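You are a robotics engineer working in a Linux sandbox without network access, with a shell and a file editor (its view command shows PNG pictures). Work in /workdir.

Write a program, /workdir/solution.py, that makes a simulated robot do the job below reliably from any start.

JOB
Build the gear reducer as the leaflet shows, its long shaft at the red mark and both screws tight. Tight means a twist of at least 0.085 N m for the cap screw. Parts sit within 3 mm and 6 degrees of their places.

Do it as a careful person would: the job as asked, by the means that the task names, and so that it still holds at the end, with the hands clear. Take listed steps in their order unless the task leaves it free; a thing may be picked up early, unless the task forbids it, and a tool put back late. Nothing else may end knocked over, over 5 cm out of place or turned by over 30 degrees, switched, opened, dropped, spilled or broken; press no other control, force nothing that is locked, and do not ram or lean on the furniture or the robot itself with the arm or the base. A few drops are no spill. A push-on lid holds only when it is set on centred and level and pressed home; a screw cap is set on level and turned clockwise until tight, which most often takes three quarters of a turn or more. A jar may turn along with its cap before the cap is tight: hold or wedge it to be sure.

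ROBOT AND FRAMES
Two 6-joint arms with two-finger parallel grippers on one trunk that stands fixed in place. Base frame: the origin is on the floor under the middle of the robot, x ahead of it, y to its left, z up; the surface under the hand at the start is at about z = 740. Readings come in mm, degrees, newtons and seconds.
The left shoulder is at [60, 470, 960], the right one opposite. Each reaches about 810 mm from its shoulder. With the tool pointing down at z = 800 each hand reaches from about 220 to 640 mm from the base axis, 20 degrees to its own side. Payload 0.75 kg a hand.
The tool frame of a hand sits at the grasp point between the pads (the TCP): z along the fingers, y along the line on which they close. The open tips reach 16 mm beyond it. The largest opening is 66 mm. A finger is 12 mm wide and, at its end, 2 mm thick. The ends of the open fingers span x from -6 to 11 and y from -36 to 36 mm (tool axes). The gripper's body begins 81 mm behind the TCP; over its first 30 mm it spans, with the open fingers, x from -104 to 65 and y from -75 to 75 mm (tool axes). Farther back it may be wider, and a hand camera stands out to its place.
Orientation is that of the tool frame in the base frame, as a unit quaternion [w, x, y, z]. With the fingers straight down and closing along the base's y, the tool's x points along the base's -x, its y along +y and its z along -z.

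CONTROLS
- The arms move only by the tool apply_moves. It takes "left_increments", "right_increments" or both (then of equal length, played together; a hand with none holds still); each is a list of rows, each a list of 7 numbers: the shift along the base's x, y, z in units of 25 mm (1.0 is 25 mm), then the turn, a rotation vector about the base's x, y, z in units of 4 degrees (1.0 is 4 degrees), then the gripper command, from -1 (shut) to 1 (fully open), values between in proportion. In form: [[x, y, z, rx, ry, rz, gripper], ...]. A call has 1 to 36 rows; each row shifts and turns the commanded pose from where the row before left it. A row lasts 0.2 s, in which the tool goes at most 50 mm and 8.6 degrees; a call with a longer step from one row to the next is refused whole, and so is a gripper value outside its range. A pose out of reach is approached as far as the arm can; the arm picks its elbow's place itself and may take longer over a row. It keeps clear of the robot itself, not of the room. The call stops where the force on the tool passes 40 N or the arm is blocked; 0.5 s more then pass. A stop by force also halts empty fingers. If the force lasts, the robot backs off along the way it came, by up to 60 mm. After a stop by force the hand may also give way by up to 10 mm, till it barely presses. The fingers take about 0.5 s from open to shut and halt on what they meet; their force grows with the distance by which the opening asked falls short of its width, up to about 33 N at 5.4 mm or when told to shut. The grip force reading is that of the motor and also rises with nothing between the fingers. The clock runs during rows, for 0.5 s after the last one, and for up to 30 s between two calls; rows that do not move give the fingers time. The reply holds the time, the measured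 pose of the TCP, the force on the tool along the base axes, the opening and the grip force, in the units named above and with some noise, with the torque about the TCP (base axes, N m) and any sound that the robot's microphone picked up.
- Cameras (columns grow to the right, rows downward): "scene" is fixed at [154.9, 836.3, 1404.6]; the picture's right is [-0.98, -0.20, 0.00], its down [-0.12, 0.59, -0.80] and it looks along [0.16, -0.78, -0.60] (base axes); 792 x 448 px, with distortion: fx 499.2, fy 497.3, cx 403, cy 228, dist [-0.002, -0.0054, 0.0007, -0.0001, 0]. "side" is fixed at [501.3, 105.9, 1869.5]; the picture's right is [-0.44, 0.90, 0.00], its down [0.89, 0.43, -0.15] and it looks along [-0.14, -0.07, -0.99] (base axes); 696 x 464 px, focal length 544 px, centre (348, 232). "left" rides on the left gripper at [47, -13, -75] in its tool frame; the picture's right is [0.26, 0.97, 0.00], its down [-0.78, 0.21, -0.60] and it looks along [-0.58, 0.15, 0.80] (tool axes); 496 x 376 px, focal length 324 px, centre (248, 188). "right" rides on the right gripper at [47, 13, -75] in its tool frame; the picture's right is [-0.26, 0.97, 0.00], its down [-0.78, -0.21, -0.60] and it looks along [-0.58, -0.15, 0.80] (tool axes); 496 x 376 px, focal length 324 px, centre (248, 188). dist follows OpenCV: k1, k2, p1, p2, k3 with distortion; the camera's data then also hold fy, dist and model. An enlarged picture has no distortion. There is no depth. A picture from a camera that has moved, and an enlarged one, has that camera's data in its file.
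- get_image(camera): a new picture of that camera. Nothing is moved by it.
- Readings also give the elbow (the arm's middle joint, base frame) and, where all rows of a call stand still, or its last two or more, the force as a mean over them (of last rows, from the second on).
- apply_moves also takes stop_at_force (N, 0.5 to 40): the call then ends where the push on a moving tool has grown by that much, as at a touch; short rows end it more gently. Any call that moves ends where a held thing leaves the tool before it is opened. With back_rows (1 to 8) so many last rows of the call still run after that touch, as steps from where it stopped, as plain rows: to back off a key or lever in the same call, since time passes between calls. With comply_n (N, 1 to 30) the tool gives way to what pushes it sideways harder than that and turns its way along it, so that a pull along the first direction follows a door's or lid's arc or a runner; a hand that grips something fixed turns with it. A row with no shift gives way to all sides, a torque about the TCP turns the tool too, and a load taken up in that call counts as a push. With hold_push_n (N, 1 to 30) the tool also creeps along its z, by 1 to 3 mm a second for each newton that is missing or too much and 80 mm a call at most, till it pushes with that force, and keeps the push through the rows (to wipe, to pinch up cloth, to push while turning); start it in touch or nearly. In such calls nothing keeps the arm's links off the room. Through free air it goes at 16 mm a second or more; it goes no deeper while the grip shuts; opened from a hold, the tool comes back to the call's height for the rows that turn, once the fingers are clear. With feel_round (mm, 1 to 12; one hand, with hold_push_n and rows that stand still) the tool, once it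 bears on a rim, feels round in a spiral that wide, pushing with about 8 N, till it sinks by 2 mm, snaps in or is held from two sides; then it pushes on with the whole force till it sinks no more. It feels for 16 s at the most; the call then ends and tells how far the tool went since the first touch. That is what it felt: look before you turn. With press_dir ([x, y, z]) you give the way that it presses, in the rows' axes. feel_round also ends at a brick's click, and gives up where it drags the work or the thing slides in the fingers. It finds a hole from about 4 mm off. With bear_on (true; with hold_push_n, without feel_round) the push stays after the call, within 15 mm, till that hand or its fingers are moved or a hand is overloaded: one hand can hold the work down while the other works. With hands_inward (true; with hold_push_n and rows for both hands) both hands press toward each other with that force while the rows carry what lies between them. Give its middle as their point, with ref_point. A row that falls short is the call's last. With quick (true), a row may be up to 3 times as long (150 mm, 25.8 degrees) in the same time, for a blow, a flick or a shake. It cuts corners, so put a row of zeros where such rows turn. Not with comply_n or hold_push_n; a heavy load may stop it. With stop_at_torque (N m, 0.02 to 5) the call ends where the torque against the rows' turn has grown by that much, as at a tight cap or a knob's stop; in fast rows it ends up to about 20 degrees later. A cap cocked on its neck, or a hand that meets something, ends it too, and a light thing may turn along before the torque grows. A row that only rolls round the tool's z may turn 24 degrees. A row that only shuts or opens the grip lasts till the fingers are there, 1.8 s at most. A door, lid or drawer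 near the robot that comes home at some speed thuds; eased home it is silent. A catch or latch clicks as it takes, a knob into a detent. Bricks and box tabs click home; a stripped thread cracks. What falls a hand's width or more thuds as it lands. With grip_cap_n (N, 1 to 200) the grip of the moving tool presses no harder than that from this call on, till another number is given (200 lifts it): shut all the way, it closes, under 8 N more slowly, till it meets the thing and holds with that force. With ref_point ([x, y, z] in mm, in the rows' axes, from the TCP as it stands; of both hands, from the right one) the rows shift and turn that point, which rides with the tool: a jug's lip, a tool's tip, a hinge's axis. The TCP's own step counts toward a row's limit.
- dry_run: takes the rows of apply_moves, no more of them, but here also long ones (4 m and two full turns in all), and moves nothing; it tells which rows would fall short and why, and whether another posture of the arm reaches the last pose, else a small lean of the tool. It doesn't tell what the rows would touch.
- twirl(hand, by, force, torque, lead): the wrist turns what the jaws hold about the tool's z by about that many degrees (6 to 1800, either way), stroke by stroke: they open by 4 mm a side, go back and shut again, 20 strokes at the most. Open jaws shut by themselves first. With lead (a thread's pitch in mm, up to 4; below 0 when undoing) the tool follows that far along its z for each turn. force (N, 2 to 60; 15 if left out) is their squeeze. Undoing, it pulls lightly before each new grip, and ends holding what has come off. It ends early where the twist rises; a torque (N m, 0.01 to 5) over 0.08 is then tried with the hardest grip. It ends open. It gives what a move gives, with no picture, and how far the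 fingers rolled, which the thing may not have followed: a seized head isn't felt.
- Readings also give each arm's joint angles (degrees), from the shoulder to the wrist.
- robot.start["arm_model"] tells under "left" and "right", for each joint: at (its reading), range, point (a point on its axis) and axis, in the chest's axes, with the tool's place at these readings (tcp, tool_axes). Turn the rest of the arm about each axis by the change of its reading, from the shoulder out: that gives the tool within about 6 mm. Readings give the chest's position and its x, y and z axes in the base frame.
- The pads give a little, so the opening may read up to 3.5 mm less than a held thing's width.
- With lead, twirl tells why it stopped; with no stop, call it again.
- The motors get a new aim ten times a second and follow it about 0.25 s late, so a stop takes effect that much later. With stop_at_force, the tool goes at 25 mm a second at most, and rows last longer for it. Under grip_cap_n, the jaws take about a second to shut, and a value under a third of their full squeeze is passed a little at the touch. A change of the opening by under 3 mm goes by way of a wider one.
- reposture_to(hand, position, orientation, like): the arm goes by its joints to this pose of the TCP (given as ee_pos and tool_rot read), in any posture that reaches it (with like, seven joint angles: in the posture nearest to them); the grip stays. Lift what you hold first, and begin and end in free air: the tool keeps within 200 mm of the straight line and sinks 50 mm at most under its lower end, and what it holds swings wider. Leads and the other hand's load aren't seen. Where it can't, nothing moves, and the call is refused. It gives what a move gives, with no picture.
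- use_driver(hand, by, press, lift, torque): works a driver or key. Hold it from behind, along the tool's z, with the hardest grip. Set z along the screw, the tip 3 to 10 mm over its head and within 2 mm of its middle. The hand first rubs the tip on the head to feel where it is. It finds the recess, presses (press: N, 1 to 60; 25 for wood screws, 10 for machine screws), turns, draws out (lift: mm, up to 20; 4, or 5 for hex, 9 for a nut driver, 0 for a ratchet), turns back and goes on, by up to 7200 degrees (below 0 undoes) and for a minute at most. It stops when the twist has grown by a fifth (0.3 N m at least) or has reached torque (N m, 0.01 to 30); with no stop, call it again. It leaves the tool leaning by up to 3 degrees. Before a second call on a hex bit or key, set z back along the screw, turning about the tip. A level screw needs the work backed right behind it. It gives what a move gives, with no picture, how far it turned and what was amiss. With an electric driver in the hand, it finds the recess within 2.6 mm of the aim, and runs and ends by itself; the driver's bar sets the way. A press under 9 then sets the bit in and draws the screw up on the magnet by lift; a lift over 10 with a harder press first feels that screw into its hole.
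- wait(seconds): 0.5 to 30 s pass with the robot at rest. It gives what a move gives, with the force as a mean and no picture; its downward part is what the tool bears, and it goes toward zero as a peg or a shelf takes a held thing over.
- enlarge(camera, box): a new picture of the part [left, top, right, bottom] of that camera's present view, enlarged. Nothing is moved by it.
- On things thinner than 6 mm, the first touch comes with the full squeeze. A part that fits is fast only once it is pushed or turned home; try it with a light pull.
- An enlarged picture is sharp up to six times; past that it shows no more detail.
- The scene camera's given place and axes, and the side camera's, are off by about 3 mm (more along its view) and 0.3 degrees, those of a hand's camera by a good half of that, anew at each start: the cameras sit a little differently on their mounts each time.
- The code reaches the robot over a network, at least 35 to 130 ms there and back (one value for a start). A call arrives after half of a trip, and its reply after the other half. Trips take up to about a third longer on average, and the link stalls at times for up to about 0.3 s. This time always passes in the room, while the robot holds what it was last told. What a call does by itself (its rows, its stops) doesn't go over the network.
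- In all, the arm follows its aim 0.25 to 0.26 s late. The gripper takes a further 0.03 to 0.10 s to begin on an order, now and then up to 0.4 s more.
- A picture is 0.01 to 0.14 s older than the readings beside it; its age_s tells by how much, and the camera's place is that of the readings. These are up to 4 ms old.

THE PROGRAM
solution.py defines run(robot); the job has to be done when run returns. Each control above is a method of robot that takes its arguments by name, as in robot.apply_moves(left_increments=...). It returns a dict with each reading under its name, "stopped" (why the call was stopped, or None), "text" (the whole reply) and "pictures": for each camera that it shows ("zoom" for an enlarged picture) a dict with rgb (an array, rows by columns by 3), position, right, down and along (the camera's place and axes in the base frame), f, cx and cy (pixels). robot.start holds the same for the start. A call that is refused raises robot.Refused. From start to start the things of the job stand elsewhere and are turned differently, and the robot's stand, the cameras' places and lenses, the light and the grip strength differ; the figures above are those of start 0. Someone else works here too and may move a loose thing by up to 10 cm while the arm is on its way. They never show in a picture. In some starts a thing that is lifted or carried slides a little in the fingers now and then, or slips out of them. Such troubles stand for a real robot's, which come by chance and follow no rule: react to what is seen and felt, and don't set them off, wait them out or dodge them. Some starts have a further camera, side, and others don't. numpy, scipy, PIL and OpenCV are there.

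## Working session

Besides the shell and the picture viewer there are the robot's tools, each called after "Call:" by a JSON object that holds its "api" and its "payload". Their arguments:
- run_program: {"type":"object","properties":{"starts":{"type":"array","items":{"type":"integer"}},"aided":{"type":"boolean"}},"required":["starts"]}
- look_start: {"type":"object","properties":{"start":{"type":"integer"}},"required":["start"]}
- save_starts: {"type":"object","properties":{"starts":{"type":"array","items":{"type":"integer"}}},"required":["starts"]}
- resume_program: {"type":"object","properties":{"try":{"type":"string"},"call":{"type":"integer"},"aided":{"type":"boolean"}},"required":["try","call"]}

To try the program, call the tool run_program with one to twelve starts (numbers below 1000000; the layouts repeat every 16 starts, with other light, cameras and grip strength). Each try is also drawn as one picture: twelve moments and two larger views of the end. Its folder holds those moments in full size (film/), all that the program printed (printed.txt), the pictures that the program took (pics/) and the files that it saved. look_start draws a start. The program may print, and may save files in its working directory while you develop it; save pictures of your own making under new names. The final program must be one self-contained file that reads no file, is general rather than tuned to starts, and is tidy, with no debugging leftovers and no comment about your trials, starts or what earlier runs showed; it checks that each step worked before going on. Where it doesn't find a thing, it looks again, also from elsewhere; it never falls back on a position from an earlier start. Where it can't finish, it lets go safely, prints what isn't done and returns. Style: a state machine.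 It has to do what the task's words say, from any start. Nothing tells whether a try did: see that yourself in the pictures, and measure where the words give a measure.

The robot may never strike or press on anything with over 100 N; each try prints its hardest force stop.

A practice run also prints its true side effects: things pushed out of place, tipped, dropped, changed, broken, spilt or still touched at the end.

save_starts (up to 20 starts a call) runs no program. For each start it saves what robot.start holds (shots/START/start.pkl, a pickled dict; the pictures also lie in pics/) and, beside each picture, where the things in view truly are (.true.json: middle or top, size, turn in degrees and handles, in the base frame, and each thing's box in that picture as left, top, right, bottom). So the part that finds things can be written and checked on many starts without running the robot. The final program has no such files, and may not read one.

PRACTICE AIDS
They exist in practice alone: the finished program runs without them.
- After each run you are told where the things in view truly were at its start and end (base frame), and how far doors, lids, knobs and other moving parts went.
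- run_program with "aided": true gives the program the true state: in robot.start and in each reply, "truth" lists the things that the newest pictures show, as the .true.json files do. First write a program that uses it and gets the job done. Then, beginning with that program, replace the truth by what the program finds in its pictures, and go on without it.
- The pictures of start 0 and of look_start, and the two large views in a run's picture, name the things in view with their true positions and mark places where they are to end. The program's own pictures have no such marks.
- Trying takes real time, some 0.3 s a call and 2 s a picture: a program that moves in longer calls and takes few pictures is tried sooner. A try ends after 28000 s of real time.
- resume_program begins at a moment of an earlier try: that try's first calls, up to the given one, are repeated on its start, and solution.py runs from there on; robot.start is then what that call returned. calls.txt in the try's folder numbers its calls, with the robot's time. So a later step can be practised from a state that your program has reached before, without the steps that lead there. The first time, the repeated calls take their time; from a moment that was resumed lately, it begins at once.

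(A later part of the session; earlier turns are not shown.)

```bash
cd /workdir; cat src/30_edges.py
```

```text
# ---------------------------------------------------------------- fitting edge models to pictures
# An edge sample is a row of twelve numbers: point, tangent, outward direction, and the change of colour
# that is expected on going outward (zeros for any change).

ANY, LIGHTER, DARKER = np.zeros(3), np.full(3, 0.577), np.full(3, -0.577)
OFF_RED, OFF_GREEN = np.array([-0.82, 0.41, 0.41]), np.array([0.75, -0.65, -0.1])
OFF_BLUE, OFF_YELLOW = np.array([0.5, 0.3, -0.8]), np.array([-0.55, -0.25, 0.8])
PAINTS = {"red": (-20, 11, 0.25), "orange": (11, 28, 0.55), "yellow": (28, 62, 0.22), "green": (120, 180, 0.18),
          "blue": (212, 262, 0.15)}  # hue from, hue to, least saturation


def samples(points, tangents, outward, change):
    return np.hstack(np.broadcast_arrays(np.asarray(points, float), tangents, outward, change))


def segment(a, b, outward, change, count):
    a, b = np.asarray(a, float), np.asarray(b, float)
    share = (np.arange(count)[:, None] + 1) / (count + 1)
    return samples(a + (b - a) * share, (b - a) / norm(b - a), outward, change)


def circle(radius, z, change, count=32, x=0.0, y=0.0):
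    out = np.c_[unit(np.arange(count) * 360 / count), np.zeros(count)]
    return samples(radius * out + [x, y, z], np.cross([0, 0, 1], out), out, change)


def flanks(eye, radius, z0, z1, change, count=8, x=0.0, y=0.0):
    """The two straight outlines of a cylinder."""
    toward = eye[:2] - [x, y]
    heading = np.degrees(np.arctan2(toward[1], toward[0]))
    spread = np.degrees(np.arccos(min(radius / max(norm(toward), 1e-6), 1)))
    return np.vstack([segment([*(radius * out + [x, y]), z0], [*(radius * out + [x, y]), z1], [*out, 0], change, count)
                      for out in unit([heading - spread, heading + spread])])


def contour(eye, outline, z0, z1, change, step=5.0, hole=False):
    """The outline of an upright prism or hole: its foot where the wall faces the eye, elsewhere its top."""
    side = np.roll(outline, -1, axis=0) - outline
    length = norm(side, axis=1)
    counts = np.ceil(length / step).astype(int)
    index = np.repeat(np.arange(len(outline)), counts)
    share = (np.arange(len(index)) - np.repeat(np.cumsum(counts) - counts, counts) + 1) / (counts[index] + 1)
    points, along = outline[index] + side[index] * share[:, None], (side / length[:, None])[index]
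    out = along[:, ::-1] * ([-1, 1] if hole else [1, -1])
    z = np.where(((eye[:2] - points) * out).sum(1) > 0, z0, z1)
    return samples(np.c_[points, z], np.c_[along, 0 * z], np.c_[out, 0 * z], change)


def cylinder_outline(eye, radius, z0, z1, change, count=32):
    return contour(eye, polygon(radius / np.cos(np.pi / count), count), z0, z1, change, 99)


def near_side(eye, edges):
    return edges[((eye - edges[:, :3]) * edges[:, 6:9]).sum(1) > 0]


def hexagon(across_flats):
    return polygon(across_flats / np.sqrt(3), 6)


def hexagon_flanks(eye, across_flats, z0, z1, change, count):
    """The two straight outlines of a hexagonal bar."""
    corners = hexagon(across_flats)
    sight = corners - eye[:2]
    across = np.array([eye[1], -eye[0]]) / max(norm(eye[:2]), 1e-6)
    aside = sight @ across / norm(sight, axis=1)
    return np.vstack([segment([*corners[k], z0], [*corners[k], z1], [*(sign * across), 0], change, count)
                      for k, sign in ((aside.argmin(), -1), (aside.argmax(), 1))])


def moved(T, edges):
    return np.hstack([carry(T, edges[:, :3]), edges[:, 3:6] @ T[:3, :3].T, edges[:, 6:9] @ T[:3, :3].T, edges[:, 9:]])


def unhidden(points, eye, bodies, margin):
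    """Which points are in plain view; bodies are pairs of a pose and a solid."""
    seen = np.ones(len(points), bool)
    for T, solid in bodies:
        back = inv(T)
        seen &= ~solid.hides(carry(back, points), carry(back, [eye])[0], margin)
    return seen


class View:
    """A picture with its camera's pose and the bodies that may stand in its way."""

    def __init__(self, picture, T, screens=()):
        self.T, self.screens = T, list(screens)
        self.rgb = picture["rgb"]
        self.focal, self.centre = picture["f"], np.array([picture["cx"], picture["cy"]]) - 0.5
        self.size = np.array(self.rgb.shape[1::-1])

    @cached_property
    def smooth(self):
        return cv2.GaussianBlur(self.rgb.astype(np.float32), (0, 0), 0.7)

    def project(self, points):
        """Pixels of points given in the camera's frame."""
        return points[..., :2] / np.maximum(points[..., 2:], 1e-3) * self.focal + self.centre

    def pixels(self, points):
        return self.project(carry(inv(self.T), points))

    def inside(self, pixels, border=3):
        return ((pixels > border) & (pixels < self.size - 1 - border)).all(-1)

    def rays(self, pixels):
        pixels = np.asarray(pixels, float)
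        return np.concatenate([(pixels - self.centre) / self.focal, np.ones(pixels.shape[:-1] + (1,))], -1) @ self.T[:3, :3].T

    def on_level(self, pixels, z):
        rays = self.rays(pixels)
        return self.T[:3, 3] + rays * (z - self.T[2, 3]) / np.minimum(rays[..., 2:], -1e-6)

    def colours(self, pixels):
        pixels = pixels.astype(np.float32)
        return cv2.remap(self.smooth, pixels[..., 0], pixels[..., 1], cv2.INTER_LINEAR, borderMode=cv2.BORDER_REPLICATE)

    def patches(self, level):
        """The coloured parts of the picture, and those that stand out from the table: area on the level, paint, middle."""
        _, saturation, value = cv2.split(cv2.cvtColor(self.smooth, cv2.COLOR_RGB2HSV))
        grey = np.median(self.smooth[(saturation < 0.3) & (value >= np.percentile(value, 45))].reshape(-1, 3), 0)
        hue, saturation, value = cv2.split(cv2.cvtColor(self.smooth / (grey + 1), cv2.COLOR_RGB2HSV))
        for paint, (low, high, least) in PAINTS.items():
            yield from self.areas(paint, ((hue - low) % 360 < high - low) & (saturation > least) & (value > 0.3), level)
        odd = np.abs(self.smooth - cv2.medianBlur(self.rgb, 45)).max(-1) > 0.13 * grey.mean()
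        yield from self.areas("odd", cv2.morphologyEx(odd.astype(np.uint8), cv2.MORPH_CLOSE, np.ones((5, 5))), level)

    def areas(self, paint, mask, level):
        _, _, sizes, middles = cv2.connectedComponentsWithStats(mask.astype(np.uint8))
        for size, middle in zip(sizes[1:, -1], middles[1:]):
            corner, *sides = self.on_level(middle + [[0, 0], [1, 0], [0, 1]], level)
            yield size * norm(np.cross(*(sides - corner))), paint, middle

    def rods(self, level, width, length):
        """Where something straight and narrow seems to lie on the level, the clearest first: point and direction."""
        line, half = np.arange(-330, 331, width / 6), int(0.9 * length / width)
        middle, plane = self.on_level(self.centre * [1, 0.8], level), np.stack(np.meshgrid(line, line), -1)
        found, given = [], []
        for direction in np.arange(0, 180, 10):
            points = middle + plane @ rot(2, direction)[:, :2].T
            pixels = self.pixels(points)
            strips = cv2.blur(np.log(self.colours(pixels) + 20), (2 * half + 1, 1))
            edges = cv2.dilate(norm(np.subtract(*beside(strips, 1, 0)), axis=-1) * self.inside(pixels), np.ones((3, 1)))
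            pairs = np.minimum(*beside(edges, 3, 0))
            score = np.minimum(*beside(pairs, half, 1)) - 0.6 * np.maximum(*beside(pairs, 4 * half, 1))
            peaks = (score == cv2.dilate(score, np.ones((9, 4 * half)))) & (score > 0.07)
            found += [(value, point, direction) for value, point in zip(score[peaks], points[peaks])]
        for _, point, direction in sorted(found, key=lambda entry: -entry[0]):
            if all(norm(point - other) > length / 3 for other in given):
                given.append(point)
                yield point, direction

    def normals(self, T, edges):
        """Pixels and outward pixel directions of the edges of a model whose pose in the camera's frame is T."""
        pixels = self.project(carry(T, edges[:, :3]))
        along, out = (self.project(carry(T, edges[:, :3] + 0.05 * edges[:, k:k + 3])) - pixels for k in (3, 6))
        normal = along[..., ::-1] * [-1, 1] / (norm(along, axis=-1, keepdims=True) + 1e-12)
        return pixels, normal * np.where((normal * out).sum(-1, keepdims=True) < 0, -1, 1)

    def search(self, T, edges, reach):
        """Looks across each edge, up to reach pixels; returns the pixels found, the normals and the contrasts."""
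        pixels, normal = self.normals(T, edges)
        offsets = np.arange(-np.ceil(reach) - 1.5, np.ceil(reach) + 1.6, 0.5)
        across = pixels[:, None] + normal[:, None] * offsets[:, None]
        along = (normal[:, ::-1] * [1, -1])[:, None]
        profile = sum(self.colours(across + along * k) for k in (-1, 0, 1)) / 3
        strength, offsets = contrast(profile[:, 3:] - profile[:, :-3], edges[:, None, 9:]), offsets[2:-1] - 0.25
        left, middle, right = strength[:, :-2], strength[:, 1:-1], strength[:, 2:]
        peaks = np.where((middle >= left) & (middle >= right), np.sqrt(np.maximum(middle, 0)), 0)
        best = np.arange(len(edges)), np.argmax(peaks * np.exp(-0.5 * (offsets[1:-1] / reach) ** 2), 1)
        fraction = 0.5 * (left - right)[best] / np.minimum((left - 2 * middle + right)[best], -1e-6)
        offset = offsets[1:-1][best[1]] + 0.5 * np.clip(fraction, -1, 1)
        return pixels + normal * offset[:, None], normal, peaks[best] ** 2


def beside(picture, steps, axis):
    return np.roll(picture, steps, axis), np.roll(picture, -steps, axis)


def contrast(step, change):
    return np.where(change.any(-1), (step * change).sum(-1), norm(step, axis=-1) * 0.8)


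class Match:
    """A model laid over a picture. Quality is the part of its edges in view that were found, share the part of all."""

    def __init__(self, T, quality=0.0, count=0, share=0.0, information=None):
        self.pose, self.quality, self.count, self.share, self.information = T, quality, count, share, information

    def weights(self, slack):
        """Weights for a miss from this pose, allowing for some slack in the model."""
        return inv(np.linalg.cholesky(inv(self.information + 1e-4 * np.eye(6)) + np.diag(slack) ** 2))


def own_edges(model, eye):
    edges = model.edges(eye)
    return edges[unhidden(edges[:, :3], eye, model.bodies(), -0.45)]


def visible_edges(view, model, T, others):
    edges = own_edges(model, carry(inv(T), [view.T[:3, 3]])[0])
    points = carry(T, edges[:, :3])
    return edges[view.inside(view.pixels(points)) & unhidden(points, view.T[:3, 3], view.screens + others, 0.8)]


def slide(view, model, T, span, others):
    """Slides the model over the table, by up to span, to where its edges meet most contrast; gives score and pose."""
    edges = visible_edges(view, model, T, others)
    if len(edges) < 10:
        return 0.0, T
    edges = edges[np.linspace(0, len(edges) - 1, min(len(edges), 100)).astype(int)]
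    local = inv(view.T) @ T
    points, (_, normal) = carry(local, edges[:, :3]), view.normals(local, edges)
    scale = view.focal / points[:, 2].mean()
    step = max(min(span / 8, model.grain), 1.2 / scale, span / 25)
    line = np.arange(-np.ceil(span / step), np.ceil(span / step) + 1) * step
    shifts = np.column_stack(grid(line, line, [0.0]))
    pixels = view.project(points + (shifts @ view.T[:3, :3])[:, None])
    across = normal * max(1.5, 0.7 * step * scale)
    found = contrast(view.colours(pixels + across) - view.colours(pixels - across), edges[:, 9:])
    scores = np.sqrt(np.clip(found, 0, 60)).mean(1) - 0.3 * (norm(shifts, axis=1) / max(span, step)) ** 2
    return scores.max() * min(1, len(edges) / 40) ** 0.5, pose(p=shifts[scores.argmax()]) @ T


def refine(view, model, T, guess, spread, others, pivot):
    """Draws the model's edges onto those of the picture; spread says how far it may lie from the guess."""
    centre = shift(z=pivot)
    prior = np.diag(1 / np.where([1, 1, model.period, 1, 1, 1], spread, 0.01) ** 2)
    for stage, reach in enumerate((1.6, 1.6, 1.0, 0.6, 0.4, 0.4)):
        if stage in (0, 2):
            edges = visible_edges(view, model, T, others)
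        if len(edges) < 10:
            return Match(T)
        scale = view.focal / carry(inv(view.T) @ T, edges[:, :3])[:, 2].mean()
        reach = max(reach * model.grain * scale, 5 * reach)
        noise = np.hypot(0.45, 0.1 * scale)
        found, normal, strength = view.search(inv(view.T) @ T, edges, reach)
        for _ in range(4):
            local = inv(view.T) @ T
            points = carry(local, edges[:, :3])
            miss = ((found - view.project(points)) * normal).sum(1)
            pull = np.c_[normal, -(normal * points[:, :2]).sum(1) / points[:, 2]] * view.focal / points[:, 2:] @ local[:3, :3]
            slopes = np.c_[np.radians(np.cross(edges[:, :3] - centre[:3, 3], pull)), pull]
            weight = np.clip(strength / 12, 0, 1) / (1 + (miss / max(noise, reach / 3)) ** 2) / noise ** 2
            information = (slopes.T * weight) @ slopes * min(1, 40 / len(edges))
            step = np.linalg.solve(information + prior, (slopes.T * weight) @ miss * min(1, 40 / len(edges))
                                   - prior @ to_twist(inv(guess @ centre) @ T @ centre))
            T = T @ centre @ from_twist(step) @ inv(centre)
    good = (np.abs(miss) < 2 * noise) & (strength > 5)
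    return Match(T, good.mean(), good.sum(), good.sum() / len(own_edges(model, carry(inv(T), [view.T[:3, 3]])[0])), information)


def fit(view, model, guesses, spread, span=0.0, others=(), pivot=0.0):
    """The best match of the model near the guess, or near any of several."""
    others = list(others)
    starts = [slide(view, model, guess, span, others) + (guess,) for guess in np.reshape(guesses, (-1, 4, 4))]
    starts.sort(key=lambda start: -start[0])
    return max((refine(view, model, T, guess, spread, others, pivot) for _, T, guess in starts[:3]),
               key=lambda match: match.quality * np.sqrt(match.count))
```

```bash
cd /workdir; cat src/40_shapes.py
```

```text
# ---------------------------------------------------------------- the shapes of the things
# Each shape stands on its origin with z up.

def lying(angle, height):
    return pose(rot(1, angle), (0, 0, height))


class Shape:
    name = ""
    period = 0.0     # the turn after which it looks the same; 0 if it is round
    grain = 1.2      # about half the distance between its edges
    height = 0.0
    radius = 0.0     # of its footprint
    solids = ()
    width = 0.0      # between the fingers
    pinch = 0.0      # the height at which it is gripped
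    grips = 10       # the steps, in degrees, in which the hand may be turned round it
    fits = 10        # and those in which it may be turned in its place
    mouths = ()      # where other things go into it or over it
    leeway = 0.3     # how far its top may lie off its place once it is seated
    on_shaft = False  # whether it goes over a shaft, which it might pull out when it is lifted again
    bore = None      # a model that tells its turn, where its own edges leave that open
    paint = None     # the colour by which it is first noticed,
    patch = (0, 0)   # the least and the most area of that colour,
    spot = (0, 0, 0)  # the middle of that area,
    span = 8.0       # and how far off that middle may seem to be
    stands = np.eye(4)  # its usual pose on the table,
    lies = None         # and that of a rod that has fallen over

    def bodies(self):
        return [(np.eye(4), solid) for solid in self.solids]

    def lasting_edges(self, eye):
        """The edges that stay where they are once it is seated, even as shafts turn and lean."""
        return self.edges(eye)

    def turns(self, T):
        """The turns about the vertical at which to try it, resting like T, when nothing is known of its turn."""
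        period, radius = (self.period, self.radius) if tilt_of(T) < 45 else (360, max(self.radius, self.height / 2))
        count = int(period / np.degrees(1.8 * self.grain / radius)) + 1
        return (np.arange(count) - count // 2) * period / count


class Base(Shape):
    """The red mark lies at -x."""
    name, period, grain, height, radius = "base", 360.0, 2.5, 92.0, 144.0
    paint, patch, spot, span = "red", (300, 1300), (-116, -32, 15), 12.0
    plate, seats, posts = 14.5, (-60.0, 0.0, 60.0), (-118.0, 118.0)
    solids = [block(-135, 135, -50, 50, 0, 14.5)] + [cylinder(8, 15, 92, x) for x in posts]
    mouths = [(x, 0, 18) for x in seats] + [(x, 0, 92) for x in posts]

    def edges(self, eye, empty=seats):
        pockets = [contour(eye, rectangle(x - 24.7, x + 24.7, -29.75, 29.75), 15, 18, LIGHTER, 6, True) for x in empty]
        tops = [circle(r, 92, change, 12, x) for x in self.posts for r, change in ((2.7, LIGHTER), (7.85, DARKER))]
        return np.vstack(pockets + tops + [contour(eye, rectangle(-95.4, 95.4, -36.85, 36.85), 15, 18, LIGHTER, 6),
                                           contour(eye, rectangle(-131.1, -101.1, -46, -18), 15.2, 15.2, OFF_RED, 5)])


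class Housing(Shape):
    period, radius, pinch, fits, patch, spot = 180.0, 35.0, 12.5, 180, (1200, 4800), (0, 0, 8)
    corners = rectangle(-26.7, 26.7, -21.7, 21.7)  # of the flange, which are rounded

    def __init__(self, paint, change, height, boss):
        self.name, self.paint, self.change, self.height, self.boss = paint + " housing", paint, change, height, boss
        self.width, self.mouths = 2 * boss, [(0, 0, height)]
        self.solids = [prism(rounded(29, 24, 7.7), 0, 4.4), cylinder(boss, 4.4, height)]

    def edges(self, eye, foot=0.0):
        return np.vstack([contour(eye, rounded(29, 24, 7.7), foot, 4.4, self.change, 3.5),
                          circle(14.58, self.height, ANY), circle(self.boss - 0.82, self.height, ANY)])

    def lasting_edges(self, eye):
        return self.edges(eye, 3.5)


class Bearing(Shape):
    name, grain, height, radius, width, pinch = "bearing", 0.8, 12.0, 13.0, 26.0, 9.5
    paint, patch, spot, span = "red", (60, 480), (0, 0, 12), 6.0
    solids, mouths = [cylinder(13, 0, 12)], [(0, 0, 12)]

    def edges(self, eye):
        return np.vstack([circle(10.85, 12, OFF_RED), circle(7.2, 12, -OFF_RED, 24), circle(12.65, 12, DARKER),
                          circle(5.6, 12, LIGHTER, 20)])


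class Shaft(Shape):
    """A round foot, a collar, a hexagon and a round end; the long one has a thinner hexagon on top of that."""
    period, grain, radius, width, pinch, grips = 60.0, 0.8, 8.0, 11.6, 53.0, 60
    paint, patch, spot, span = "odd", (300, 2200), (0, 0, 42), 18.0
    lies, thickness, mouths, leeway = lying(92, 8.6), 11.5, [(0, 0, 80)], 2.5

    def __init__(self, name, collar, height, change):
        self.name, self.collar, self.height, self.change = name + " shaft", collar, height, change
        self.end = 80.5 if height > 81 else 78.6  # of the round part, below its chamfer
        self.solids = [cylinder(4.8, 2.4, 16), cylinder(8, 16.4, collar), prism(hexagon(11.6), collar, 65), cylinder(4.8, 65, self.end)]
        if height > 81:
            self.solids.append(prism(hexagon(7.2), self.end, height - 2.2))

    def edges(self, eye):
        change, collar, top = self.change, self.collar, self.height - 2.2
        edges = [near_side(eye, circle(4.8, 2.4, change, 16)), flanks(eye, 4.8, 2.4, 16, change, 3),
                 cylinder_outline(eye, 8, 16.4, collar - 0.4, change, 20),
                 near_side(eye, contour(eye, hexagon(11.6), collar, collar, ANY, 2.5)),
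                 hexagon_flanks(eye, 11.6, collar, 65, change, 6), contour(eye, hexagon(11.6), 65, 65, ANY, 1.5),
                 near_side(eye, circle(4.8, 67, ANY, 16)), flanks(eye, 4.8, 67, self.end, change, 3), circle(4.8, self.end, ANY, 20)]
        if collar > 20:
            edges += [flanks(eye, 8, 16.4, collar, change, 4), near_side(eye, circle(8, collar - 0.4, ANY, 20))]
        if top > 81:
            edges += [hexagon_flanks(eye, 7.2, 81, top, change, 4), contour(eye, hexagon(7.2), top, top, ANY, 1.5),
                      near_side(eye, contour(eye, hexagon(7.2), 81, 81, ANY, 1.5))]
        return np.vstack(edges)

    def lasting_edges(self, eye):
        return np.zeros((0, 12))


class Bore(Shape):
    """The hexagonal hole in a gear's hub."""
    period, grain, radius = 60.0, 0.8, 7.0

    def edges(self, eye):
        return contour(eye, hexagon(12.3), Gear.height, Gear.height, LIGHTER, 1.0)


class Gear(Shape):
    grain, height, disc, hub, width, pinch, fits, bore = 0.9, 22.0, 10.0, 14.0, 28.0, 16.5, 60, Bore()
    on_shaft, leeway = True, 1.5

    def __init__(self, name, teeth, paint, patch):
        self.name, self.period, self.radius = name + " gear", 360 / teeth, teeth + 2.0
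        self.paint, self.patch, self.spot, self.span = paint, patch, (0, 0, 10), teeth / 3
        tooth = [(-2.5, -2.0), (0, -1.4), (2, -0.55), (2, 0.55), (0, 1.4), (-2.5, 2.0)]
        self.outline = np.array([(teeth + out) * unit(k * self.period + np.degrees(side / teeth))
                                 for k in range(teeth) for out, side in tooth])
        self.solids = [cylinder(teeth + 2.3, 0, self.disc), cylinder(self.hub, self.disc, self.height)]

    def edges(self, eye):
        teeth = contour(eye, self.outline, self.disc, self.disc, ANY, 99)
        return np.vstack([teeth[np.isin(np.arange(len(teeth)) % 6, (1, 2, 3))], self.lasting_edges(eye)])

    def lasting_edges(self, eye):
        return circle(self.hub - 0.6, self.height, ANY, 40)


class Bar(Shape):
    name, period, grain, height, radius, width, pinch = "bridge bar", 180.0, 2.0, 10.0, 131.0, 28.0, 3.5
    paint, patch, spot, span = "yellow", (50, 300), (0, 0, 10), 7.0
    grips, fits, on_shaft, leeway = 180, 180, True, 2.5
    stands, mouths = shift(z=11), [(x, 0, 10) for x in Base.posts]
    solids = [block(-130, 130, -14, 14, 0, 10)]

    def edges(self, eye):
        return np.vstack([contour(eye, rectangle(-130, 130, -14, 14), 10, 10, ANY, 6)]
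                         + [circle(7, 10, OFF_YELLOW, 16, x) for x in Base.seats]
                         + [circle(3.3, 10, ANY, 10, x) for x in Base.posts])

    def lasting_edges(self, eye):
        return np.zeros((0, 12))


class Screw(Shape):
    name, grain, radius, shank, height, width, pinch = "screw", 0.8, 5.0, 36.0, 42.0, 9.7, 39.0
    paint, patch, spot = "odd", (100, 650), (0, 0, 24)
    lies, thickness = lying(86.8, 2.8), 6.5
    solids = [cylinder(2.9, 0.5, shank), cylinder(4.8, shank, height)]

    def edges(self, eye):
        return np.vstack([cylinder_outline(eye, 4.83, self.shank + 0.2, self.height - 0.5, LIGHTER, 24),
                          flanks(eye, 4.83, self.shank, self.height - 0.5, LIGHTER, 3), circle(3.3, self.height, LIGHTER, 16),
                          cylinder_outline(eye, 2.9, 2.0, self.shank, LIGHTER, 12), flanks(eye, 2.9, 2, self.shank, LIGHTER, 10)])


class Wheel(Shape):
    name, height, radius, width, pinch, on_shaft = "hand wheel", 22.0, 21.0, 42.0, 14.5, True
    paint, patch, spot = "green", (800, 2800), (0, 0, 17)
    solids = [cylinder(9, 0, 10), cylinder(21, 10, 22)]

    def edges(self, eye):
        return np.vstack([cylinder_outline(eye, 20.9, 10.2, 20.3, OFF_GREEN, 48), circle(18.8, 22, ANY, 24)])


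class Rack(Shape):
    """The wooden stand of the shafts."""
    name, period, grain, height, radius = "rack", 360.0, 3.0, 22.0, 128.0
    paint, patch, spot, span = "yellow", (9000, 32000), (0, -30, 14), 36.0
    solids = ([block(-90, 90, -25, 25, 0, 22), block(-90, 90, -92, -25, 0, 6)]
              + [cylinder(radius, 6, top, x, -66) for x in Base.seats for radius, top in ((8, 10), (4.5, 22))])

    def edges(self, eye):
        return np.vstack([contour(eye, rectangle(-90, 90, -25, 25), 22, 22, ANY, 8),
                          contour(eye, rectangle(-90, 90, -92, -25), 6, 6, ANY, 8)])


class ToolBlock(Shape):
    """The metal stand of the screws, with the screwdriver in it."""
    name, period, grain, height, radius = "tool block", 360.0, 2.5, 130.0, 110.0
    paint, patch, spot, span = "orange", (500, 5500), (43, 0, 95), 18.0
    solids = [block(-65, 65, -29, 29, 0, 30), cylinder(18, 30, 132, 43)]

    def edges(self, eye):
        outline = rectangle(-65, 65, -29, 29)
        return np.vstack([contour(eye, outline, 30, 30, ANY, 6), contour(eye, outline, 0, 30, ANY, 12)]
                         + [contour(eye, polygon(4.9, 12) + [x, 0], 40, 46, LIGHTER) for x in (-43, -9)])


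class Sticks(Shape):
    """What the bridge bar lies on at first."""
    name, height, radius = "sticks", 12.0, 100.0
    solids = [block(x - 6, x + 6, -32, 32, 0, 12) for x in (-88, 88)]


class Assembly(Base):
    """The base with the things that sit on it; their poses count from the base."""
    grain = 1.5

    def __init__(self):
        self.things = []

    def bodies(self):
        return super().bodies() + [body for thing in self.things for body in thing.bodies()]

    def edges(self, eye):
        seated = [moved(thing.pose, thing.shape.lasting_edges(carry(inv(thing.pose), [eye])[0])) for thing in self.things]
        empty = [x for x in self.seats if all(abs(thing.pose[0, 3] - x) > 15 for thing in self.things)]
        return np.vstack([super().edges(eye, empty)] + seated + [flanks(eye, 8, 30, 88, ANY, 8, x) for x in self.posts])

    def mouth(self, along, level):
        """The mouth at that place that is nearest to the level, and the thing that it belongs to (None for the base)."""
        mouths = [(np.array(point, float), None) for point in self.mouths]
        mouths += [(carry(thing.pose, [point])[0], thing) for thing in self.things for point in thing.shape.mouths]
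        return min(mouths, key=lambda mouth: abs(mouth[0][2] - level) + 1000 * (abs(mouth[0][0] - along) > 15))

    def seat(self, thing, T, level):
        """Enters a seated thing's measured pose, as far as its leeway allows; gives the shift that is left over."""
        top, places = carry(T, [[0, 0, thing.shape.height]])[0, :2], np.array(self.seats + self.posts)
        off = top - [places[np.abs(places - top[0]).argmin()], 0]
        excess = off * max(0, 1 - thing.shape.leeway / (norm(off) + 1e-9))
        thing.pose = upright([*(top - excess), level], 90 if isinstance(thing.shape, Housing) else yaw_of(T))
        return excess

    def partner(self, step):
        """The gear with which that of the step has to mesh, or None."""
        return next((thing for thing in self.things if step.shape is LARGE_GEAR and thing.shape is SMALL_GEAR
                     and abs(thing.pose[2, 3] - step.place[2, 3]) < 9), None)


class Thing:
    def __init__(self, shape, T):
        self.shape, self.pose = shape, T

    def bodies(self):
        return [(self.pose @ T, solid) for T, solid in self.shape.bodies()]


BASE, BEARING, BAR, SCREW, WHEEL = Base(), Bearing(), Bar(), Screw(), Wheel()
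RACK, TOOL_BLOCK, STICKS = Rack(), ToolBlock(), Sticks()
BLUE_HOUSING, GREEN_HOUSING = Housing("blue", OFF_BLUE, 22.75, 18.6), Housing("green", OFF_GREEN, 19.65, 20.5)
LONG_SHAFT, SHORT_SHAFT = Shaft("long", 19.0, 98.0, ANY), Shaft("short", 19.0, 81.0, LIGHTER)
STEPPED_SHAFT = Shaft("stepped", 41.0, 81.0, OFF_YELLOW)
SMALL_GEAR, LARGE_GEAR = Gear("small", 20, "red", (700, 2800)), Gear("large", 40, "yellow", (3000, 8500))
COMES_WITH = {  # what is found along with a shape, and where
    RACK: [(shape, upright([x, 0, 6], 30)) for shape, x in zip((STEPPED_SHAFT, LONG_SHAFT, SHORT_SHAFT), Base.seats)],
    TOOL_BLOCK: [(SCREW, shift(x, 0, 4)) for x in (-43, -9)],
    BAR: [(STICKS, shift(z=-12))]}


# ---------------------------------------------------------------- the hand, in the tool frame

PINCH = np.array([3.0, 0.0, 14.0])  # where the fingers, which lean inward, meet a thing
FINGER = np.array([  # z, x from, x to, and inner and outer face counted from the tip's inner face
    [16, -2, 8, 0, 1.5], [0, -8, 13, 1, 7], [-20, -15, 19, 3, 15], [-35, -21, 25, 4, 23], [-50, -26, 32, 5.5, 27],
    [-72, -18, 22, 6, 27]])
PALM = np.array([(-18, 23, -75, 75, -104, -72), (43, 67, -25, 25, -93, -69), (-104, -35, -23, 23, -125, -81),
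                 (-36, 36, -24, 24, -200, -100)])  # boxes: the rail, the camera, the drive and the wrist
FINGER_SOLIDS = [Solid([[x, side * y, z] for z, *row in FINGER for x in row[:2] for y in row[2:]]) for side in (-1, 1)]


class Fingers(Shape):
    """The outline of the open fingers as the hand's own camera sees it."""
    period, grain = 360.0, 2.0

    def edges(self, eye):
        left = np.vstack([segment([7, 32.77, 16], [-1.47, 32.77, 16], [0, -1, 1], LIGHTER, 8),
                          segment([-1.47, 32.77, 16], [-14.21, 36.24, -20], [-1, 0, 0], LIGHTER, 12),
                          segment([8.06, 35.66, 16], [13.49, 46.28, -10], [1, 0, 0], LIGHTER, 12)])
        return np.vstack([left, left * ([1, -1, 1] * 3 + [1, 1, 1])])


def finger_bodies(tool, opening):
    return [(tool @ shift(y=side * opening / 2), solid) for side, solid in zip((-1, 1), FINGER_SOLIDS)]


def box_points(x0, x1, y0, y1, z0, z1, step):
    axes = [np.linspace(a, b, int(np.ceil((b - a) / step)) + 1) for a, b in ((x0, x1), (y0, y1), (z0, z1))]
    points = np.stack(np.meshgrid(*axes), -1).reshape(-1, 3)
    return points[((points == [x0, y0, z0]) | (points == [x1, y1, z1])).any(1)]


@lru_cache(16)
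def hand_points(opening, tips=True):
    """Points spread over the hand's surface."""
    points = [box_points(*box, 15) for box in PALM]
    points = [box[box[:, 2] >= box[:, 2].max() - 70] for box in points]
    for z in np.arange(16 if tips else 8, -72, -8):
        x0, x1, inner, outer = (np.interp(-z, -FINGER[:, 0], column) for column in FINGER.T[1:])
        ring = box_points(x0, x1, inner + opening / 2, outer + opening / 2, z, z, 12)
        points += [ring, ring * [1, -1, 1]]
    return np.vstack(points)
```

```bash
cd /workdir; cat src/50_bench.py
```

```text
# ---------------------------------------------------------------- what is known of the bench, and moving over it

DOWN = np.diag([-1.0, 1.0, -1.0])
TABLE = 740.0  # about; the calibration finds it
PLATFORM = (174.0, 830.0)  # the front and the top of the robot's own stand
LOOSELY = (6, 6, 90, 60, 60, 40)  # how far a fit may turn (degrees) and shift (mm) from its guess
ERROR_SPREAD = np.array([1.5] * 3 + [2.5] * 3 + [0.2] * 3 + [1.5] * 3 + [0.5, 0.5, 0.1, 5, 5, 2])  # of Arm.errors


def pinching(point, R):
    """The tool, turned by R, with the point between its fingers and toward the pads' lower corner."""
    pinch = PINCH - np.clip(6 * R[..., 2, :1], -3.5, 3.5) * [1, 0, 0]
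    return pose(R, point - (R @ pinch[..., None])[..., 0])


def hand_pose(point, heading, pitch, lean=0.0):
    """The tool on the point, its camera looking toward heading and its fingers pitched that way."""
    return pinching(point, rot(2, heading) @ rot(0, lean) @ rot(1, -np.asarray(pitch)) @ DOWN)


def surroundings(thing, margin):
    """Points round a thing, for an enlarged picture of it."""
    corners = np.vstack([carry(T, solid.corners) for T, solid in thing.bodies()])
    return np.vstack([corners + step for step in np.c_[margin * unit([0, 90, 180, 270]), np.zeros(4)]])


class Bench:
    def __init__(self, robot):
        self.robot = robot
        self.arms = [Arm(robot, "left"), Arm(robot, "right")]
        self.table = TABLE
        self.reducer = Thing(Assembly(), np.eye(4))
        self.things = []  # all that is known to stand on the table, the reducer included
        self.area = np.zeros((0, 2))  # points that are known to lie on the table
        self.fingers = {}
        self.mishaps = []  # tool poses at which something has gone wrong

    def bodies(self, without=None):
        return [body for thing in self.things if thing is not without for body in thing.bodies()]

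    def all_of(self, shape):
        return [thing for thing in self.things if thing.shape is shape]

    def support(self, point, without=None):
        """The level of what lies under the point."""
        tops = [carry(T, solid.corners)[:, 2].max() for T, solid in self.bodies(without)
                if solid.hides(carry(inv(T), [[*point[:2], self.table]]), carry(inv(T), [[*point[:2], 2000]])[0], 0)[0]]
        return max([self.table] + [top for top in tops if top < point[2] + 12])

    # ---- looking

    def view_from(self, arm, tool, picture=None):
        """What the arm's camera shows with the tool there; without a picture, only its geometry is of use."""
        view = View(picture or self.robot.start["pictures"][arm.side], tool @ arm.lens(), finger_bodies(tool, arm.opening()))
        view.tool = tool
        return view

    def look(self, arm, points=None):
        """A picture from the arm's camera, enlarged round the points if there are any."""
        if points is None:
            picture = self.robot.get_image(camera=arm.side)["pictures"][arm.side]
        else:
            whole = self.view_from(arm, arm.tool())
            pixels = np.clip(whole.pixels(points), 0, whole.size)
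            half = whole.size * np.clip(((pixels.max(0) - pixels.min(0)) / whole.size).max(), 1 / 6, 1) / 2
            middle = np.clip((pixels.max(0) + pixels.min(0)) / 2, half, whole.size - half)
            box = np.r_[middle - half, middle + half].round(1).tolist()
            picture = self.robot.enlarge(camera=arm.side, box=box)["pictures"]["zoom"]
        snapshot(self, arm)  #dev
        return self.view_from(arm, arm.at(arm.inverse(camera_pose(picture) @ inv(arm.mount))), picture)

    def measure_fingers(self, arm, picture):
        """Measures, in a whole picture, where the camera sits with respect to the open fingers."""
        match = fit(View(picture, arm.mount), Fingers(), np.eye(4), (0.15, 0.15, 0.15, 2, 2, 2), 4)
        if match.quality > 0.8:
            self.fingers[arm] = inv(arm.mount) @ match.pose, match.weights([0.1] * 3 + [0.15] * 3)
            arm.errors[6:12] = to_twist(inv(arm.mount) @ inv(match.pose) @ arm.mount)

    def calibrate(self, sightings):
        """Finds the joints' zeros, the cameras' seats, the table's height and the base's pose; gives what is left over.

        A sighting is the arm's number, its joint readings, the base's pose in the camera's frame and the weights of that."""
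        sides, joints, seen, weights = (np.array(column) for column in zip(*sightings))

        def places(x):
            found = np.zeros_like(seen)
            for k, arm in enumerate(self.arms):
                arm.errors, own = x[18 * k:18 * k + 18], sides == k
                found[own] = arm.at(joints[own]) @ arm.lens() @ seen[own]
            return found

        def misses(x):
            bases = weights @ to_twist(inv(upright(x[36:39], x[39])) @ places(x))[..., None]
            seats = [weight @ to_twist(arm.lens() @ fingers) for arm, (fingers, weight) in self.fingers.items()]
            return np.r_[x[:36] / np.tile(ERROR_SPREAD, 2), (x[38] - TABLE) / 2, np.ravel(seats), bases.ravel()]

        x = np.concatenate([arm.errors for arm in self.arms])
        first = places(x)[0]
        x = least_squares(misses, np.r_[x, first[:2, 3], self.table, yaw_of(first)], loss="soft_l1", f_scale=2.0, ftol=1e-4).x
        self.table, self.reducer.pose = x[38], upright(x[36:39], x[39])
        return np.sqrt(np.mean(misses(x)[37:] ** 2))

    # ---- moving

    def clearance(self, tools, points, limit=40.0, without=None):
        """For each tool pose, how near the points (tool frame) and the palm come to the table or to a thing."""
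        world = carry(tools, points).reshape(-1, 3)
        nearest = np.minimum(np.minimum(world[:, 2] - self.table, limit), (world[:, ::2] - PLATFORM).max(1))
        for thing in self.things if len(world) else []:
            corners = surroundings(thing, limit)
            around = within(world, corners.min(0), corners.max(0) + limit)
            for T, solid in thing.bodies() if len(around) and thing is not without else []:
                corners = carry(T, solid.corners)
                near = around[within(world[around], corners.min(0) - limit, corners.max(0) + limit)]
                nearest[near] = np.minimum(nearest[near], solid.depth(carry(inv(T), world[near])))
        spines = np.vstack([[0, 0, 0]] + [carry(T, solid.spine) for T, solid in self.bodies(without)])
        spines = carry(inv(tools), spines)[:, :, None]
        palm = np.maximum(PALM[:, ::2] - spines, spines - PALM[:, 1::2]).max(-1).min((1, 2)) - 6
        return np.minimum(nearest.reshape(len(tools), len(points)).min(-1), palm)

    def moving_points(self, arm):
        points = hand_points(max(arm.opening(), arm.grip))
        if arm.load:
            points = np.vstack([points] + [carry(arm.in_hand, solid.corners * [k, 1, 1])
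                                           for solid in arm.load.solids for k in np.linspace(0, 1, 8)])
        return points

    def travel(self, arm, goal):
        """Takes the tool to the goal, in an arch as high as it takes to pass over the things."""
        start, end = arm.joints(arm.tool()), arm.joints(goal)
        share = np.linspace(0, 1, 25)[:, None]
        level = arm.at(start + (end - start) * share)
        points = self.moving_points(arm)
        ends = self.clearance(level[[0, -1]], points)
        along = np.r_[0, np.cumsum(norm(np.diff(level[:, :3, 3], axis=0), axis=1))]
        wanted = np.minimum(25, np.minimum(ends[0] - 1 + along / 3, ends[1] - 1 + (along[-1] - along) / 3))
        options = []
        for top in self.table + np.arange(0, 300, 25):
            tools = level.copy()
            tools[:, 2, 3] = np.maximum(tools[:, 2, 3], top)
            path = arm.joints(tools)
            path[:, 2] = np.maximum(path[:, 2], min(start[2], end[2], 24))
            spare = (self.clearance(arm.at(path), points, 26) - wanted).min()
            options.append((min(spare, 0), -top, path))
            if spare >= 0:
                break
        path = max(options, key=lambda option: option[:2])[2]
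        rise, fall = (np.linspace(a, b, 5) for a, b in ((start, path[0]), (path[-1], end)))
        if max(o[0] for o in options) < -2: say("   tight travel", arm.side, goal[:3, 3], max(o[:2] for o in options))  #dev
        if arm.follow(np.vstack([rise[1:], path[1:], fall[1:]]), 25.0 if arm.load else 35.0):
            raise Setback("the %s hand was stopped on its way" % arm.side)

    def park(self, arm):
        """Takes the arm out to its own side, high over the table."""
        goal = hand_pose(np.r_[arm.shoulder[0] + 300, arm.shoulder[1] * 1.1, self.table + 240], 0, 0)
        if norm(arm.tool()[:3, 3] - goal[:3, 3]) > 40:
            self.travel(arm, goal)

    def make_way_for(self, arm):
        for other in self.arms:
            if other is not arm:
                self.park(other)

    def viewpoints(self, arm, point, distances, pitches, turns, leans=(0,), room=30.0):
        """The tool poses, of those asked for, from which the camera sees the point over the fingers and the hand is free."""
        distance, pitch, turn, lean = grid(distances, pitches, turns, leans)
        tools = hand_pose(np.zeros(3), arm.bearing(point) + turn, pitch, lean)
        sight = arm.mount[:3, 3] + (arm.mount[:3, :3] @ [0, -0.25, 0.97]) * distance[:, None]
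        tools[:, :3, 3] = point - (tools[:, :3, :3] @ sight[..., None])[..., 0]
        tools = tools[arm.ease(tools) > 5]
        return tools[self.clearance(tools, self.moving_points(arm), room + 1) > room]
```

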